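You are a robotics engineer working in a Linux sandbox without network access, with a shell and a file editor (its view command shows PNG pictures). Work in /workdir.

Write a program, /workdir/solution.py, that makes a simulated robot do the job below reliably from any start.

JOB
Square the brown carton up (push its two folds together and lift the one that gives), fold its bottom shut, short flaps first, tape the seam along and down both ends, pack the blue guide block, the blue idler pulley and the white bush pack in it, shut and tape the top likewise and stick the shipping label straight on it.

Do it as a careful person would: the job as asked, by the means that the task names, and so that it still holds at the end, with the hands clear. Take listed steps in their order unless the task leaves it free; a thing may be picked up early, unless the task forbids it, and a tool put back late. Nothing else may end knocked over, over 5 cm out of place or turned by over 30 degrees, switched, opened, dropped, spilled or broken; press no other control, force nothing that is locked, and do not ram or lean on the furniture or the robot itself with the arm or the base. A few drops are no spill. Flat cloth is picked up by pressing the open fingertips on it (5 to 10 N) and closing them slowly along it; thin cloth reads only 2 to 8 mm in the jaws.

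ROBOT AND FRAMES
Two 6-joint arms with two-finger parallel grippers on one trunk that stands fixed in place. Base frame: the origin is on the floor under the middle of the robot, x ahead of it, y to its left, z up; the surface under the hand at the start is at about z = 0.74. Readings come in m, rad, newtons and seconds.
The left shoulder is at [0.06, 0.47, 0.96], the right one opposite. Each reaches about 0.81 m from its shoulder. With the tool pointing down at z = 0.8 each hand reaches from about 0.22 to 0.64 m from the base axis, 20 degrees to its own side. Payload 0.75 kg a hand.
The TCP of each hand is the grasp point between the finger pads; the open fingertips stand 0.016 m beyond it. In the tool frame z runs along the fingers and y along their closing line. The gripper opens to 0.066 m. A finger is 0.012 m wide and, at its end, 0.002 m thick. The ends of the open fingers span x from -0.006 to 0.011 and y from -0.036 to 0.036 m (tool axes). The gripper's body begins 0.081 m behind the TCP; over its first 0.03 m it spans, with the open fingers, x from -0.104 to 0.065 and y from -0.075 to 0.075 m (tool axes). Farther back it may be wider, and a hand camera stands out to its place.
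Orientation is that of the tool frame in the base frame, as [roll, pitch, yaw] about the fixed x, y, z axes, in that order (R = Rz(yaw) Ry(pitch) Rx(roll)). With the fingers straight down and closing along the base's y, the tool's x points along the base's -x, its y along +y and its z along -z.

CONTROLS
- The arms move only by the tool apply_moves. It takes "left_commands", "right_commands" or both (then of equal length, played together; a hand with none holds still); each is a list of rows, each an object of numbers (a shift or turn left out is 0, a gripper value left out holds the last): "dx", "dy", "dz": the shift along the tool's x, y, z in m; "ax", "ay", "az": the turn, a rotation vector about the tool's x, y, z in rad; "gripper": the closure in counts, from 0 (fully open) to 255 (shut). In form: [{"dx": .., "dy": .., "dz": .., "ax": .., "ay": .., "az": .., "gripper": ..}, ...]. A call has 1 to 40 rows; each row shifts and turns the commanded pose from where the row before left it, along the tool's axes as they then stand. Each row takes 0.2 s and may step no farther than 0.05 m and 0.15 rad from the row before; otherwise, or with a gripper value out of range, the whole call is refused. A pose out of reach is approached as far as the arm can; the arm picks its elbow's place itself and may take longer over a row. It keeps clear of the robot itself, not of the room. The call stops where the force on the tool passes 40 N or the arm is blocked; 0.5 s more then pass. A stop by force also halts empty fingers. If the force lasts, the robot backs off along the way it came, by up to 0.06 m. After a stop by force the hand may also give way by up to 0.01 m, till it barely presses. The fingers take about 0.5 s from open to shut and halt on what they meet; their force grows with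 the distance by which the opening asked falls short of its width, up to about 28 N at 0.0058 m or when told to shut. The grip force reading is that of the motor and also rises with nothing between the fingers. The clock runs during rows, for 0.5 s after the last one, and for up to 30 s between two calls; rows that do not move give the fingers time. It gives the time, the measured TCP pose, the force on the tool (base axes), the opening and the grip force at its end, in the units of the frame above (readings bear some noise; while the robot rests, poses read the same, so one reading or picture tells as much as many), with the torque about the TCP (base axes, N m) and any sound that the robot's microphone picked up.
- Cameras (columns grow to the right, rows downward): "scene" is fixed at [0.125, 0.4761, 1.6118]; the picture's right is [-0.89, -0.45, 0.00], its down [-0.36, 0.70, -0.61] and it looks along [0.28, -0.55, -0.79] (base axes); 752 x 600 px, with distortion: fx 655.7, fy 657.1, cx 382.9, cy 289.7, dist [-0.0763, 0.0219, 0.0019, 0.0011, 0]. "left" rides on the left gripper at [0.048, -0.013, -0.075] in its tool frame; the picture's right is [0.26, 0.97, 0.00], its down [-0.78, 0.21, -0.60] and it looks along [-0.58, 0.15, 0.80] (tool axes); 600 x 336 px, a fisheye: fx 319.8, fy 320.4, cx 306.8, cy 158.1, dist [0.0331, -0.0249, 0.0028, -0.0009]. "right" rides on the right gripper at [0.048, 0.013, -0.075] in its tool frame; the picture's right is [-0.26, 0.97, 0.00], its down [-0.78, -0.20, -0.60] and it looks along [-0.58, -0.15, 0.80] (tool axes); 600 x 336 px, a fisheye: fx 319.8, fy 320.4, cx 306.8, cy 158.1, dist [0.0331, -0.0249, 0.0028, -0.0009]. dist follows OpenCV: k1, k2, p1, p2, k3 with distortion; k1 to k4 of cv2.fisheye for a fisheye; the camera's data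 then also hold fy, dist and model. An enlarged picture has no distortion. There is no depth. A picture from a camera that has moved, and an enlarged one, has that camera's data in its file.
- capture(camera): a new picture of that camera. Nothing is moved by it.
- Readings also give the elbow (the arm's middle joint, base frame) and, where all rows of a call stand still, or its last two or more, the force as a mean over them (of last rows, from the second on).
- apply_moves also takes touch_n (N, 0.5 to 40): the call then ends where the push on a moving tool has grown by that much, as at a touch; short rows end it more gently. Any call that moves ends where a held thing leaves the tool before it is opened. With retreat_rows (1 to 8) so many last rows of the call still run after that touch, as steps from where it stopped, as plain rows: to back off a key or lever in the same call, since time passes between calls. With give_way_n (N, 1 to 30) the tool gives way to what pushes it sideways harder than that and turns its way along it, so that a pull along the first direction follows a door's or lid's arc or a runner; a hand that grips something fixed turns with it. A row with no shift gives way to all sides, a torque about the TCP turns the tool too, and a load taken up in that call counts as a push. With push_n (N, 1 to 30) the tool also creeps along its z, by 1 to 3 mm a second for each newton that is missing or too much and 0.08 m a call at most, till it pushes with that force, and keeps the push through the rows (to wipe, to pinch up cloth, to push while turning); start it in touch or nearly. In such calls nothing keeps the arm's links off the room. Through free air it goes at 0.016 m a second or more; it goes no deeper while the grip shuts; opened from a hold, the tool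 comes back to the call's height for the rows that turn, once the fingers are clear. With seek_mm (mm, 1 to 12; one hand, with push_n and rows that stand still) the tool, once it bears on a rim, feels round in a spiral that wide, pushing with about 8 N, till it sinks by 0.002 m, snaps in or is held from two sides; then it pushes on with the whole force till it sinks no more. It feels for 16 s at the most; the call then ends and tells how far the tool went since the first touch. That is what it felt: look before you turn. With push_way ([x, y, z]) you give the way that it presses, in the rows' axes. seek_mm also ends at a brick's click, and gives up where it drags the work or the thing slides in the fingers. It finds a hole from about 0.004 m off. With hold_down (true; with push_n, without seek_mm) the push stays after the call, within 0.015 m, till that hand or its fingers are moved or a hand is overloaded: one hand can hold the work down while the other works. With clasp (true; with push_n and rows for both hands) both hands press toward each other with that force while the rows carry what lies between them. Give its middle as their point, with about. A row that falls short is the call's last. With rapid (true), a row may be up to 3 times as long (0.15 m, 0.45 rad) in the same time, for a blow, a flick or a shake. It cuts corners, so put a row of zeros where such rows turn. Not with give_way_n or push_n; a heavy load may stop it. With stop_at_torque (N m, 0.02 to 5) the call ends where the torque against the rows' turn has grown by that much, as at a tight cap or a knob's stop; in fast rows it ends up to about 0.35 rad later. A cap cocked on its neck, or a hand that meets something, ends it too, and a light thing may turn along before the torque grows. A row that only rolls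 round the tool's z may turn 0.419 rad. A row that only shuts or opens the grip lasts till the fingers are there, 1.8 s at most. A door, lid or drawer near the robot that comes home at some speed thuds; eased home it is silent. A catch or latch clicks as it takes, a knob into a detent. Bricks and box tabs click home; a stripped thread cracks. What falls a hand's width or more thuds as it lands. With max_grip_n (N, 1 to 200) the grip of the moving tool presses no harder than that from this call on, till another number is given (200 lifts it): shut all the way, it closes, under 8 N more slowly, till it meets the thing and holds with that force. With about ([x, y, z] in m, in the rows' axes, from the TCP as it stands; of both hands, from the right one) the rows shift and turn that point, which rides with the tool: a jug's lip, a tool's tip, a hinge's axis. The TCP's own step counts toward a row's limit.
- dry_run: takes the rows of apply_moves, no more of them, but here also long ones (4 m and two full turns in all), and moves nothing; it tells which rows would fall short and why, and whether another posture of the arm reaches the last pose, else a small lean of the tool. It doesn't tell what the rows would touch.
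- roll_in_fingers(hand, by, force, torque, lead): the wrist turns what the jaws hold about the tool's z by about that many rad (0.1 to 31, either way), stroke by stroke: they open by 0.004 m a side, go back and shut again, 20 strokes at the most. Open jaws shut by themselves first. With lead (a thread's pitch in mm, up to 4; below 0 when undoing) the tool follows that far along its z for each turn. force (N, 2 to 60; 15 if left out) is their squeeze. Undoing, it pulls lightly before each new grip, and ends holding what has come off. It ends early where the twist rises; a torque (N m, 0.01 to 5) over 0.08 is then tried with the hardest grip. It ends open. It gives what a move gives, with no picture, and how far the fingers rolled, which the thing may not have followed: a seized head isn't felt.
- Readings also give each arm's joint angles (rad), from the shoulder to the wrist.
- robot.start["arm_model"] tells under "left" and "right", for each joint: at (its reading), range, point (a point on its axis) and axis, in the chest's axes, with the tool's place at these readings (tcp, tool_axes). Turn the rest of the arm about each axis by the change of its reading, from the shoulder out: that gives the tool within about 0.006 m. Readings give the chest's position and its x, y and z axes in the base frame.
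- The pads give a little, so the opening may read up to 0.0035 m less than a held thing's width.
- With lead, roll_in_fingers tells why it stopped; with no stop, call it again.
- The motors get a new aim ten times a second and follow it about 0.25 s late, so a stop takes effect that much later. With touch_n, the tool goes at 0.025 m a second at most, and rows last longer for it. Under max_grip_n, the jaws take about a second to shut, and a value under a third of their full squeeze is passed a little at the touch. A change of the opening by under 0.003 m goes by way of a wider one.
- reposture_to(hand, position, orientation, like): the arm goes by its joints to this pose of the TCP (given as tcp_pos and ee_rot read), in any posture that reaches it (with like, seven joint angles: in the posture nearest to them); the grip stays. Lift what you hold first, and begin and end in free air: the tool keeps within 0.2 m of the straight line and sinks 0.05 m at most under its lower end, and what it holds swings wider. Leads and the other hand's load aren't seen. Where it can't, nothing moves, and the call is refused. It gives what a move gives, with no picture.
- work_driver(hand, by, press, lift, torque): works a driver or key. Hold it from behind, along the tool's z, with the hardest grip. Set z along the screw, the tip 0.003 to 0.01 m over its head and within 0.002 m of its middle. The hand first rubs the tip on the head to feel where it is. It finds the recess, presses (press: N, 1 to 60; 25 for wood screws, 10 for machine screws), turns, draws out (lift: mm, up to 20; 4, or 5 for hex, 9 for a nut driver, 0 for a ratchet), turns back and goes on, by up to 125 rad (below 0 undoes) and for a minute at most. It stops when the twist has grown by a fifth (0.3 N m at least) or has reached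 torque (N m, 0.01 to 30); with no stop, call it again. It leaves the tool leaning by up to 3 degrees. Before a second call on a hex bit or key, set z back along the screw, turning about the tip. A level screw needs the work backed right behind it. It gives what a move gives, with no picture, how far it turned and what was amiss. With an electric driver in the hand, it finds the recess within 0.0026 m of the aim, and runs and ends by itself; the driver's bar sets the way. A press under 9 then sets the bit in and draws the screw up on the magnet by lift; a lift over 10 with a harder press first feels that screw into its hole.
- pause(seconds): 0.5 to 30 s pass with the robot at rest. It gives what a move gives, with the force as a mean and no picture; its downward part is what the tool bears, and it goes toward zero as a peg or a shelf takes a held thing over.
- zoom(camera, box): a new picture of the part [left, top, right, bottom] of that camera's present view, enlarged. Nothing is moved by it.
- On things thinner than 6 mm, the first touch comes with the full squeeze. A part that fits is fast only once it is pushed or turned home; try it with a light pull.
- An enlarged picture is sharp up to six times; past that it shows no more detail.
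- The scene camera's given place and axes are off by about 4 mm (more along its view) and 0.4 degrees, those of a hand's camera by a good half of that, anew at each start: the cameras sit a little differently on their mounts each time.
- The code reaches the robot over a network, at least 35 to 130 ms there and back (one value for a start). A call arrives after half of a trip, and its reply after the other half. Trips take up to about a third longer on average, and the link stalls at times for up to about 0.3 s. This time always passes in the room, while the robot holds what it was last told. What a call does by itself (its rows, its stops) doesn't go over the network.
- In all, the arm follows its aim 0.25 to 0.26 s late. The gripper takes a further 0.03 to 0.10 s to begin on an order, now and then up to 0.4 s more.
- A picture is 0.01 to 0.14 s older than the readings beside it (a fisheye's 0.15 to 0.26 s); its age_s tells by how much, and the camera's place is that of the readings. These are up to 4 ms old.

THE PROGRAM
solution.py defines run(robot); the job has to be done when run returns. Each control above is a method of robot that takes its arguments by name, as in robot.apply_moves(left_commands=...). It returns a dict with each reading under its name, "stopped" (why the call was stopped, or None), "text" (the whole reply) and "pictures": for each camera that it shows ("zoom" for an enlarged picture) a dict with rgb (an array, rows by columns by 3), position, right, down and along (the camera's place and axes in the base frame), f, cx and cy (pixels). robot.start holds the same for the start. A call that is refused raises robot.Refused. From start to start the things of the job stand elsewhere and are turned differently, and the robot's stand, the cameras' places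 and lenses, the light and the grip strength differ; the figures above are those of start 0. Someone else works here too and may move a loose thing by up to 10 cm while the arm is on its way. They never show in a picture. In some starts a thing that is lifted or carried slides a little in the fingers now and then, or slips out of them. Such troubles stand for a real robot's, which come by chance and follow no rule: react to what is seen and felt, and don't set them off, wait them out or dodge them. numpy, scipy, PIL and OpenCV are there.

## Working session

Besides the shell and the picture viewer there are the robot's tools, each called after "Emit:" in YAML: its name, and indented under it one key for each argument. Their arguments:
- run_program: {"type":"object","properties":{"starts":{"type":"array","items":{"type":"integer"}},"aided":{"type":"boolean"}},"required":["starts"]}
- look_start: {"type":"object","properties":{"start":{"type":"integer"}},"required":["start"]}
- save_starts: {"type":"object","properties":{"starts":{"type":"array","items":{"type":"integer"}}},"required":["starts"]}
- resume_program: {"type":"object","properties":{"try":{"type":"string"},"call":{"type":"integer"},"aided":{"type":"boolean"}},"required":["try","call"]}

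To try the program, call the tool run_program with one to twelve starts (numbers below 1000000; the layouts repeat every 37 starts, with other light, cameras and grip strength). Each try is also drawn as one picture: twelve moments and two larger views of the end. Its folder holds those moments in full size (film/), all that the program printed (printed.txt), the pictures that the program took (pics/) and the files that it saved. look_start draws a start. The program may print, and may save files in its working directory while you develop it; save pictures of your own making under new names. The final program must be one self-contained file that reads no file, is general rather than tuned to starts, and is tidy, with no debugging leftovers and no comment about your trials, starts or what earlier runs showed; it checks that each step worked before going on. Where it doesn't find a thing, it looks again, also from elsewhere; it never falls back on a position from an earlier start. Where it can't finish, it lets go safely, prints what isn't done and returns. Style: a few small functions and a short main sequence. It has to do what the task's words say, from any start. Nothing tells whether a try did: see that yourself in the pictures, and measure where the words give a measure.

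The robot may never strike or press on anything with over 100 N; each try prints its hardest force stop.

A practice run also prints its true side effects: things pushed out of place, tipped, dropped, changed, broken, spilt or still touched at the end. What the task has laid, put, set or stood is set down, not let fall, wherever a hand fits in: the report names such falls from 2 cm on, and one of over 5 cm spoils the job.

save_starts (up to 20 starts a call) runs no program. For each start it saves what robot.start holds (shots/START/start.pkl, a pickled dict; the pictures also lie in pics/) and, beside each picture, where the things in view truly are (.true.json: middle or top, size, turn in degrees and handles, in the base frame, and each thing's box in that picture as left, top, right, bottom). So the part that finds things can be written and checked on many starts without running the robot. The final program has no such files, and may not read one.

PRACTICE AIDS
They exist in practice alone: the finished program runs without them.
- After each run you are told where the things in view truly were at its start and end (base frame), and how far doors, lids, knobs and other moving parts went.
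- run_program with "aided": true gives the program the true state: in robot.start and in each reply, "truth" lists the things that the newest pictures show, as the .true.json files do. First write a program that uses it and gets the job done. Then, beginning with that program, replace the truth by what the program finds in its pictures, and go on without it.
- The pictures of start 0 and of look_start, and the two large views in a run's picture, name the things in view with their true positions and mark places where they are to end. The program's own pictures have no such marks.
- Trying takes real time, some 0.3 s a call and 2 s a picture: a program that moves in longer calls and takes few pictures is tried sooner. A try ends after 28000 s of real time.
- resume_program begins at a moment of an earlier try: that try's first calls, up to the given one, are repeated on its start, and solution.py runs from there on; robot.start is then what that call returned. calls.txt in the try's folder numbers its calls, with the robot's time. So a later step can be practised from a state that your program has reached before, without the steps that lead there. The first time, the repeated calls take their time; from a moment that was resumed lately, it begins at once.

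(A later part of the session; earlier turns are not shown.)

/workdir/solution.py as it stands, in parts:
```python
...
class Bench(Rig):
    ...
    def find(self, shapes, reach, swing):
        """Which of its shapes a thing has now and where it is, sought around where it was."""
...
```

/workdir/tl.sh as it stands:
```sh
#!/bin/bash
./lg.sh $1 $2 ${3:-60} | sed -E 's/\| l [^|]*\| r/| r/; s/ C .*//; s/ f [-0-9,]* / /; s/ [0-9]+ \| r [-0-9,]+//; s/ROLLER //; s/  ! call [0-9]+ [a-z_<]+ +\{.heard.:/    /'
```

```bash
cd /workdir && cp tmp/final_145.py solution.py; for f in runs/146_*/log.txt; do echo $f; grep "ROLLER\|=====\|view_of_end<is_taped" $f | grep "follows\|bear\|tape the\|pic " | sed 's/| l [^|]*//; s/<roll_tape//; s/ up90.*//' | cut -c1-170; done
```

```text
runs/146_start223/log.txt
===== 7 tape the bottom
[229] 534s follows | r 612,-367,936 e -0,-0,-12 f 11,-7,-6 o22 ROLLER 4,-137,-57 sl147 hand149 F 4,-13,-6 t89 || C 395,-159,876 y41 up-90 p0 w88 bb90 fb90 ft2 lb91 rb94
[230] 535s bear | r 612,-368,936 e -0,-1,-12 f 12,-8,-6 o22 ROLLER 6,-137,-57 sl147 hand149 F 4,-14,-6 t89 || C 395,-159,876 y41 up-90 p0 w88 bb90 fb90 ft2 lb91 rb94
[231] 537s follows | r 606,-348,1022 e -4,17,-11 f 3,-1,-6 o22 ROLLER 10,-121,22 sl145 hand147 F 1,-2,-6 t88 || C 395,-159,876 y41 up-90 p0 w88 bb90 fb90 ft2 lb91 rb94
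[232] 541s follows | r 517,-260,1109 e -1,-2,2 f 3,-0,10 o22 ROLLER 7,-98,13 sl99 hand98 F 2,-2,10 t90 || C 395,-159,876 y41 up-90 p0 w88 bb90 fb90 ft2 lb91 rb94
[233] 542s bear | r 517,-260,1108 e -1,-2,1 f 1,-1,6 o22 ROLLER 7,-98,13 sl99 hand98 F 0,-1,6 t90 || C 395,-159,876 y41 up-90 p0 w88 bb90 fb90 ft2 lb91 rb94
[234] 544s follows | r 459,-195,1117 e 1,-4,3 f 3,0,10 o22 ROLLER 6,-44,12 sl87 hand87 F 2,-2,10 t90 || C 395,-159,876 y41 up-90 p0 w88 bb90 fb90 ft2 lb91 rb94
[236] 551s bear | r 458,-195,1117 e -1,-4,2 f 1,-1,5 o22 ROLLER 3,-42,12 sl88 hand87 F -0,-1,5 t89 || C 396,-159,876 y41 up-90 p0 w88 bb90 fb90 lb91 rb94
[237] 554s follows | r 341,-52,1121 e 6,-3,4 f -0,-4,11 o22 ROLLER 9,112,12 sl77 hand78 F -3,-2,11 t90 || C 396,-158,876 y41 up-90 p0 w88 bb90 fb90 lb91 rb94
[238] 558s follows | r 248,55,1030 e 2,-1,-6 f -3,2,-4 o22 ROLLER 0,135,-31 sl35 hand33 F -1,3,-4 t89 || C 396,-158,876 y41 up-90 p0 w88 bb90 fb90 lb91 rb94
[239] 559s bear | r 248,53,1028 e 2,-2,-8 f -4,10,-3 o23 ROLLER -1,135,-33 sl35 hand32 F 3,11,-3 t89 || C 396,-158,876 y41 up-90 p0 w88 bb90 fb90 lb91 rb94
[240] 560s follows | r 248,52,975 e 2,-3,-7 f -4,5,-2 o23 ROLLER -2,136,-88 sl36 hand32 F -0,6,-2 t88 || C 396,-158,876 y41 up-90 p0 w88 bb90 fb90 lb91 rb94
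[241] 564s follows | r 261,38,1094 e -0,1,-9 f 1,6,-3 o23 ROLLER 5,248,-15 sl82 hand79 F 5,4,-3 t89 || C 396,-158,876 y41 up-90 p0 w88 bb90 fb90 lb91 rb94
[258] pic left view_of_end<is_taped
[262] pic right view_of_end<is_taped
===== 14 tape the top
[438] 1069s follows | r 595,-386,858 e 2,-5,-7 f 10,-8,-6 o22 ROLLER -3,-137,-52 sl147 hand148 F 3,-13,-6 t89 || C 398,-162,792 y38
[439] 1070s bear | r 596,-384,860 e 3,-2,-5 f -0,-4,-4 o22 ROLLER -1,-137,-49 sl147 hand148 F -3,-3,-4 t89 || C 398,-162,792 y38
[440] 1072s follows | r 591,-367,939 e -0,12,-11 f 5,-0,-6 o22 ROLLER -1,-122,26 sl146 hand147 F 4,-3,-6 t87 || C 398,-162,792 y38
[441] 1076s follows | r 509,-266,1023 e -1,-1,-1 f 2,-2,7 o22 ROLLER -3,-93,13 sl98 hand98 F 1,-2,7 t88 || C 398,-162,792 y38
[442] 1077s bear | r 509,-266,1022 e -1,-0,-2 f 2,-0,8 o22 ROLLER -3,-93,13 sl98 hand98 F 2,-1,8 t88 || C 398,-162,792 y38
[443] 1079s follows | r 457,-196,1031 e 1,-3,-1 f 2,1,6 o22 ROLLER 2,-36,12 sl88 hand87 F 2,-0,6 t88 || C 398,-162,792 y38
[445] 1086s bear | r 457,-196,1031 e 0,-3,-0 f 1,0,4 o22 ROLLER -0,-37,12 sl87 hand87 F 1,-0,4 t88 || C 398,-162,792 y38
[446] 1090s follows | r 364,-53,1034 e 18,-12,1 f 2,-6,10 o22 ROLLER 11,101,13 sl76 hand77 F -2,-6,10 t87 || C 398,-162,792 y38
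[447] 1093s follows | r 270,68,947 e 4,-2,-6 f -4,-0,-4 o22 ROLLER -12,134,-27 sl34 hand32 F -3,2,-4 t85 || C 398,-162,792 y38
[448] 1094s bear | r 271,64,936 e 6,-6,-17 f -3,12,-7 o23 ROLLER -23,132,-37 sl34 hand31 F 5,11,-7 t84 || C 398,-162,792 y38
[449] 1096s follows | r 274,62,890 e 8,-8,-9 f -3,5,-2 o23 ROLLER -28,130,-86 sl35 hand31 F 1,5,-2 t84 || C 398,-163,792 y38
[450] 1100s follows | r 281,48,1011 e 2,-2,-9 f 2,6,-5 o23 ROLLER -7,249,-14 sl82 hand79 F 5,4,-5 t82 || C 398,-163,792 y38
[466] pic left view_of_end<is_taped
[470] pic right view_of_end<is_taped
runs/146_start235/log.txt
===== 7 tape the bottom
[293] 661s follows | r 613,-365,937 e -0,2,-12 f 11,-8,-6 o22 ROLLER 2,-137,-54 sl148 hand149 F 4,-13,-6 t88 || C 396,-157,876 y41 up-90 p0 w88 bb90 fb90 ft2 lb91 rb96
[294] 662s bear | r 612,-366,937 e -1,1,-11 f 12,-8,-4 o22 ROLLER 3,-137,-55 sl148 hand149 F 4,-14,-4 t88 || C 396,-157,876 y41 up-90 p-0 w88 bb90 fb90 ft2 lb91 rb96
[295] 664s follows | r 608,-348,1023 e -3,17,-10 f 0,-1,-7 o22 ROLLER 6,-123,27 sl146 hand147 F -0,-1,-7 t88 || C 396,-157,876 y41 up-90 p0 w88 bb90 fb90 ft2 lb91 rb96
[296] 668s follows | r 519,-259,1107 e -0,-1,-1 f 3,-0,8 o22 ROLLER 2,-100,12 sl98 hand98 F 2,-2,8 t88 || C 396,-157,876 y41 up-90 p-0 w88 bb90 fb90 ft2 lb91 rb96
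[297] 669s bear | r 519,-259,1107 e -1,-1,-1 f 4,1,9 o22 ROLLER 2,-100,12 sl98 hand98 F 3,-2,9 t88 || C 396,-157,876 y41 up-90 p0 w88 bb90 fb90 ft2 lb91 rb96
[298] 671s follows | r 462,-192,1116 e 1,-3,0 f 3,-0,9 o22 ROLLER 4,-46,13 sl86 hand87 F 2,-2,9 t88 || C 396,-157,876 y41 up-90 p-0 w88 bb90 fb90 ft2 lb91 rb96
[300] 678s bear | r 460,-192,1115 e -1,-3,-0 f 0,-2,3 o22 ROLLER -0,-42,13 sl87 hand87 F -1,-1,3 t88 || C 396,-156,876 y40 up-90 p-0 w88 bb90 fb90 ft1 lb91 rb96
[301] 682s follows | r 345,-48,1119 e 6,-2,2 f 0,-4,10 o22 ROLLER 9,111,12 sl76 hand77 F -2,-3,10 t88 || C 396,-156,876 y40 up-90 p-0 w88 bb90 fb90 ft1 lb91 rb96
[302] 686s follows | r 252,60,1033 e 3,1,-4 f -4,-0,-4 o22 ROLLER 2,135,-25 sl33 hand32 F -3,3,-4 t88 || C 396,-156,876 y40 up-90 p-0 w88 bb90 fb90 ft1 lb91 rb96
[303] 686s bear | r 252,59,1032 e 3,0,-5 f -4,8,-3 o22 ROLLER 1,135,-27 sl33 hand32 F 2,9,-3 t88 || C 396,-156,876 y40 up-90 p-0 w88 bb90 fb90 ft1 lb91 rb96
[304] 688s follows | r 252,58,978 e 2,-1,-4 f -5,6,-2 o23 ROLLER -0,135,-80 sl34 hand31 F 0,7,-2 t87 || C 396,-156,876 y40 up-90 p-0 w88 bb90 fb90 ft1 lb91 rb96
[305] 692s follows | r 266,42,1097 e 0,2,-8 f 1,7,-3 o23 ROLLER 3,248,-12 sl81 hand79 F 5,4,-3 t88 || C 396,-156,876 y40 up-90 p-0 w88 bb90 fb90 ft1 lb91 rb96
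[326] pic left view_of_end<is_taped
[330] pic right view_of_end<is_taped
===== 14 tape the top
[554] 1294s follows | r 604,-373,855 e -1,-1,-10 f 11,-8,-6 o22 ROLLER 4,-136,-51 sl148 hand149 F 4,-14,-6 t88 || C 398,-157,792 y37
[555] 1294s bear | r 604,-373,855 e -1,-1,-10 f 8,-6,-6 o22 ROLLER 4,-136,-51 sl148 hand149 F 3,-10,-6 t88 || C 398,-157,792 y37
[556] 1296s follows | r 598,-353,940 e -4,16,-9 f 5,-0,-5 o22 ROLLER 8,-119,27 sl146 hand147 F 3,-3,-5 t87 || C 398,-157,792 y37
[557] 1300s follows | r 514,-261,1021 e -1,0,-1 f 3,0,7 o22 ROLLER 6,-99,13 sl97 hand98 F 2,-2,7 t88 || C 398,-157,792 y37
[558] 1301s bear | r 514,-260,1021 e -1,1,-1 f 2,0,9 o22 ROLLER 5,-99,13 sl97 hand97 F 2,-2,9 t88 || C 398,-157,792 y37
[559] 1303s follows | r 460,-194,1029 e 1,-2,-1 f 2,-1,9 o22 ROLLER 5,-41,13 sl87 hand87 F 1,-2,9 t88 || C 398,-157,792 y37
[561] 1310s bear | r 459,-193,1029 e -0,-1,-1 f 1,-0,6 o22 ROLLER 4,-40,13 sl87 hand87 F 0,-1,6 t88 || C 398,-157,792 y37
[562] 1314s follows | r 346,-48,1033 e 6,-2,1 f 0,-3,12 o22 ROLLER 6,108,12 sl75 hand77 F -2,-2,12 t88 || C 398,-157,792 y37
[563] 1318s follows | r 255,60,945 e -0,-0,-7 f -4,-0,-4 o22 ROLLER -5,135,-28 sl33 hand32 F -4,2,-4 t88 || C 398,-157,792 y37
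[564] 1318s bear | r 255,59,944 e -0,-1,-8 f -3,-0,-4 o22 ROLLER -5,136,-29 sl34 hand32 F -3,2,-4 t88 || C 398,-157,792 y37
[565] 1320s follows | r 255,59,890 e -0,-1,-8 f -5,5,-2 o23 ROLLER -5,136,-83 sl34 hand31 F -1,7,-2 t87 || C 398,-157,792 y37
[566] 1324s follows | r 268,44,1008 e -1,2,-11 f 1,7,-4 o22 ROLLER 4,248,-16 sl81 hand79 F 5,5,-4 t90 || C 398,-157,792 y37
[583] pic left view_of_end<is_taped
[587] pic right view_of_end<is_taped
```

```bash
cd /workdir && cmp solution.py runs/145_start236/solution.py && echo "identical to the tested file"; grep -n "open(\|pickle\|imwrite\|truth\|^import\|^from" solution.py; tail -50 solution.py; python3 - <<'E'
import glob,cv2,numpy as np
def tile(f,t):
    im=cv2.imread(f); im=im[:,70:530] if im.shape[1]==600 else im
    im=cv2.resize(im,(270,200),interpolation=cv2.INTER_AREA); cv2.putText(im,t,(4,20),0,.6,(0,255,255),2); return im
rows=[]
for s,pat,offs in (('226','sslslslsslssr',(1,2,3,4,5,6,9)),('227','sslllrsrslsssrrr',(1,2,3,4,8,9,10)),('231','rslslsssslsssrrr',(1,2,3,4,5,9,10)),('235','slslslsrrrs',(0,1,2,3,4,5,6)),('233','ssrsssssrssrlr',(2,3,5,7,8,9,10))):
    fs=sorted(glob.glob(f'/workdir/runs/145_start{s}/pics/*.png')); k=''.join(f.split('_')[-1][0] for f in fs); i=k.find(pat); assert i>0,pat
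    rows.append(np.hstack([tile(fs[i+o],s+' '+fs[i+o].split('/')[-1][:5]) for o in offs]))
cv2.imwrite('/workdir/tmp/e.png',np.vstack(rows))
E
```

```text
identical to the tested file
7:import contextlib
8:import itertools
9:import re
10:from typing import NamedTuple
12:import cv2
13:import numpy as np
14:from scipy.ndimage import map_coordinates
15:from scipy.optimize import least_squares
16:from scipy.spatial import ConvexHull
17:from scipy.spatial.transform import Rotation


def let_go(bench):
    """Put down whatever the hands hold and take them clear of the table."""
    for needed, action in ((holds(bench), lambda: set_aside(bench)), (has_gun(bench.right), lambda: lay_gun(bench, GUN_PARK)),
                           (True, lambda: bench.fold_up(*bench.arms))):
        for arm in bench.arms:
            arm.aim_here()
        if needed:
            with contextlib.suppress(Failed, bench.robot.Refused):
                action()


STEPS = [("find the carton", calibrate),
         ("find the other things", survey),
         ("make room", make_room),
         ("square the carton up", square_up),
         ("stand it on end", stand_on_end),
         ("fold the short bottom flaps", close_short, BOTTOM_UP),
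         ("fold the long bottom flaps", close_long, BOTTOM_UP),
         ("tape the bottom", tape_seam, BOTTOM_UP),
         ("turn the carton over", turn_over),
         *((f"pack the {thing.name}", pack, thing) for thing in GOODS),
         ("fold the short top flaps", close_short, UPRIGHT),
         ("fold the long top flaps", close_long, UPRIGHT),
         ("tape the top", tape_seam, UPRIGHT),
         ("stick the label on", stick_label),
         ("put the tape gun back", return_gun)]


def accomplish(bench, name, step, *arguments):
    """Take a step, and anew with free hands if it fails; say whether it worked."""
    for _ in range(3):
        try:
            step(bench, *arguments)
            return True
        except (Failed, bench.robot.Refused) as trouble:
            print(f"Could not {name}: {trouble}.")
            bench.troubled = True
            let_go(bench)
    return False


def run(robot):
    bench = Bench(robot)
    for done, step in enumerate(STEPS):
        if not accomplish(bench, *step):
            print(f"Not done: {', '.join(name for name, *_ in STEPS[done:])}.")
            return
    let_go(bench)
```

View /workdir/tmp/e.png

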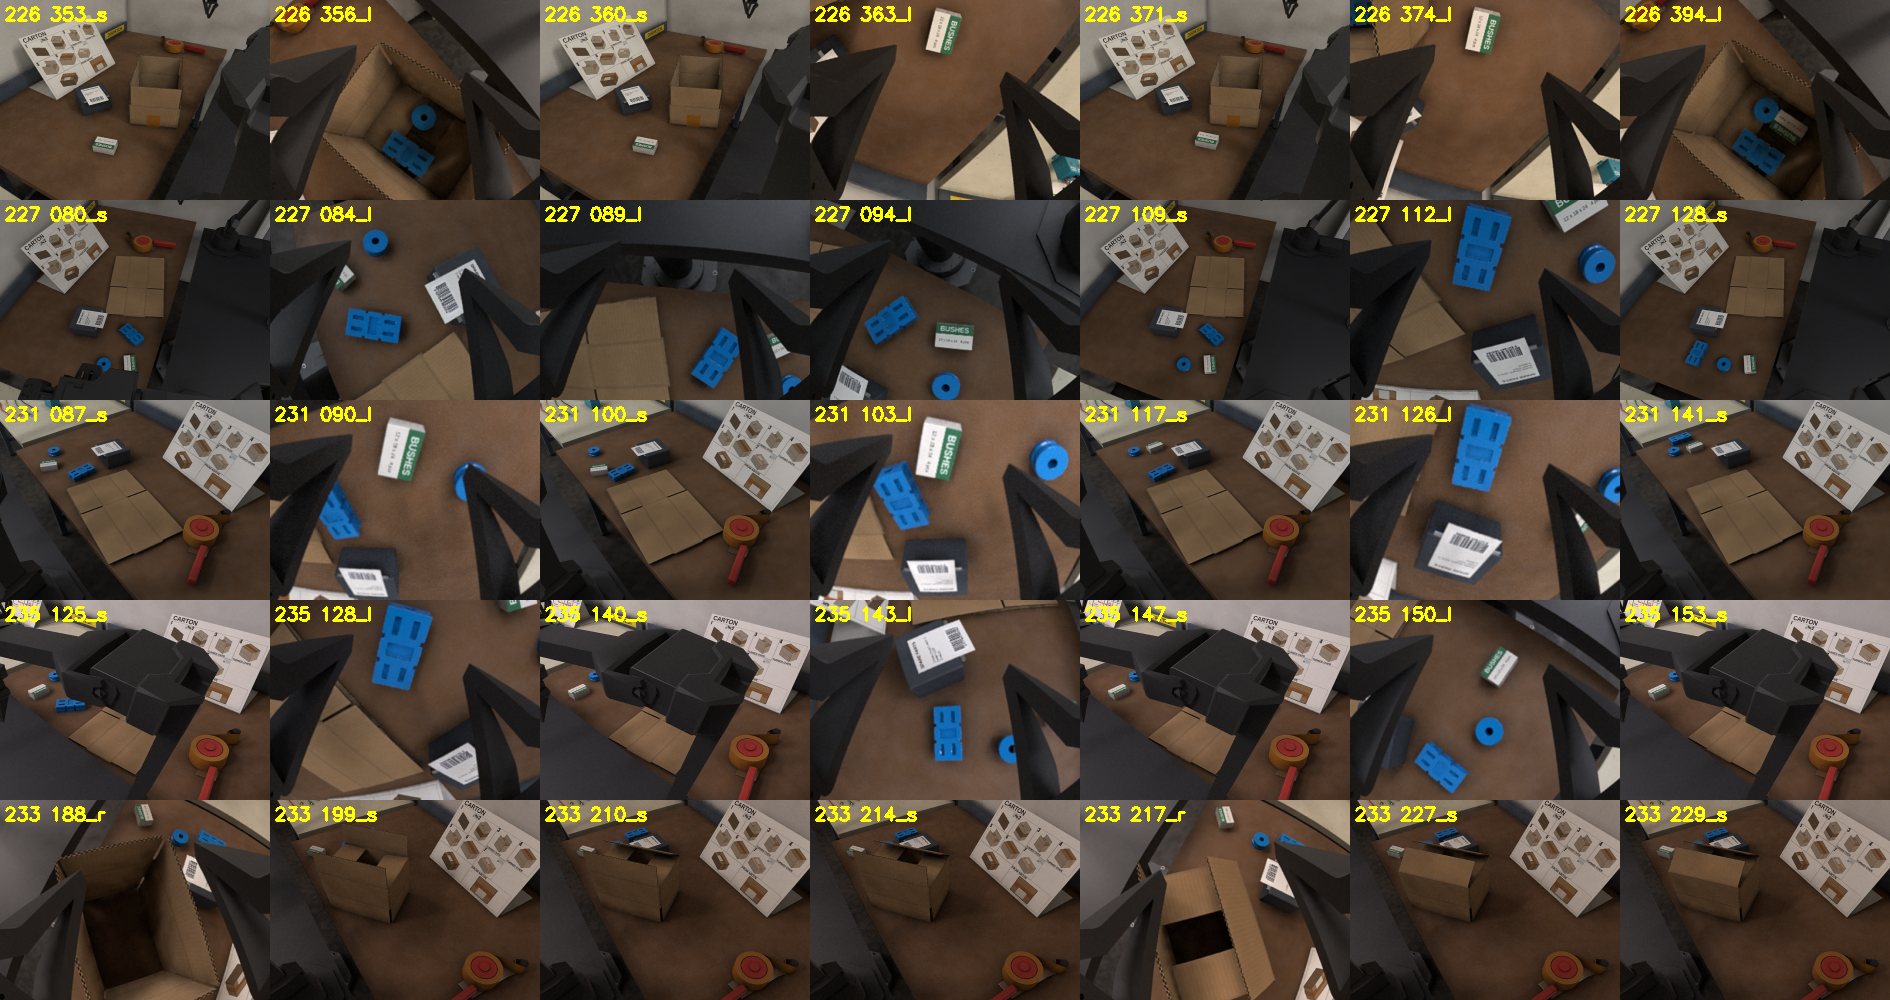

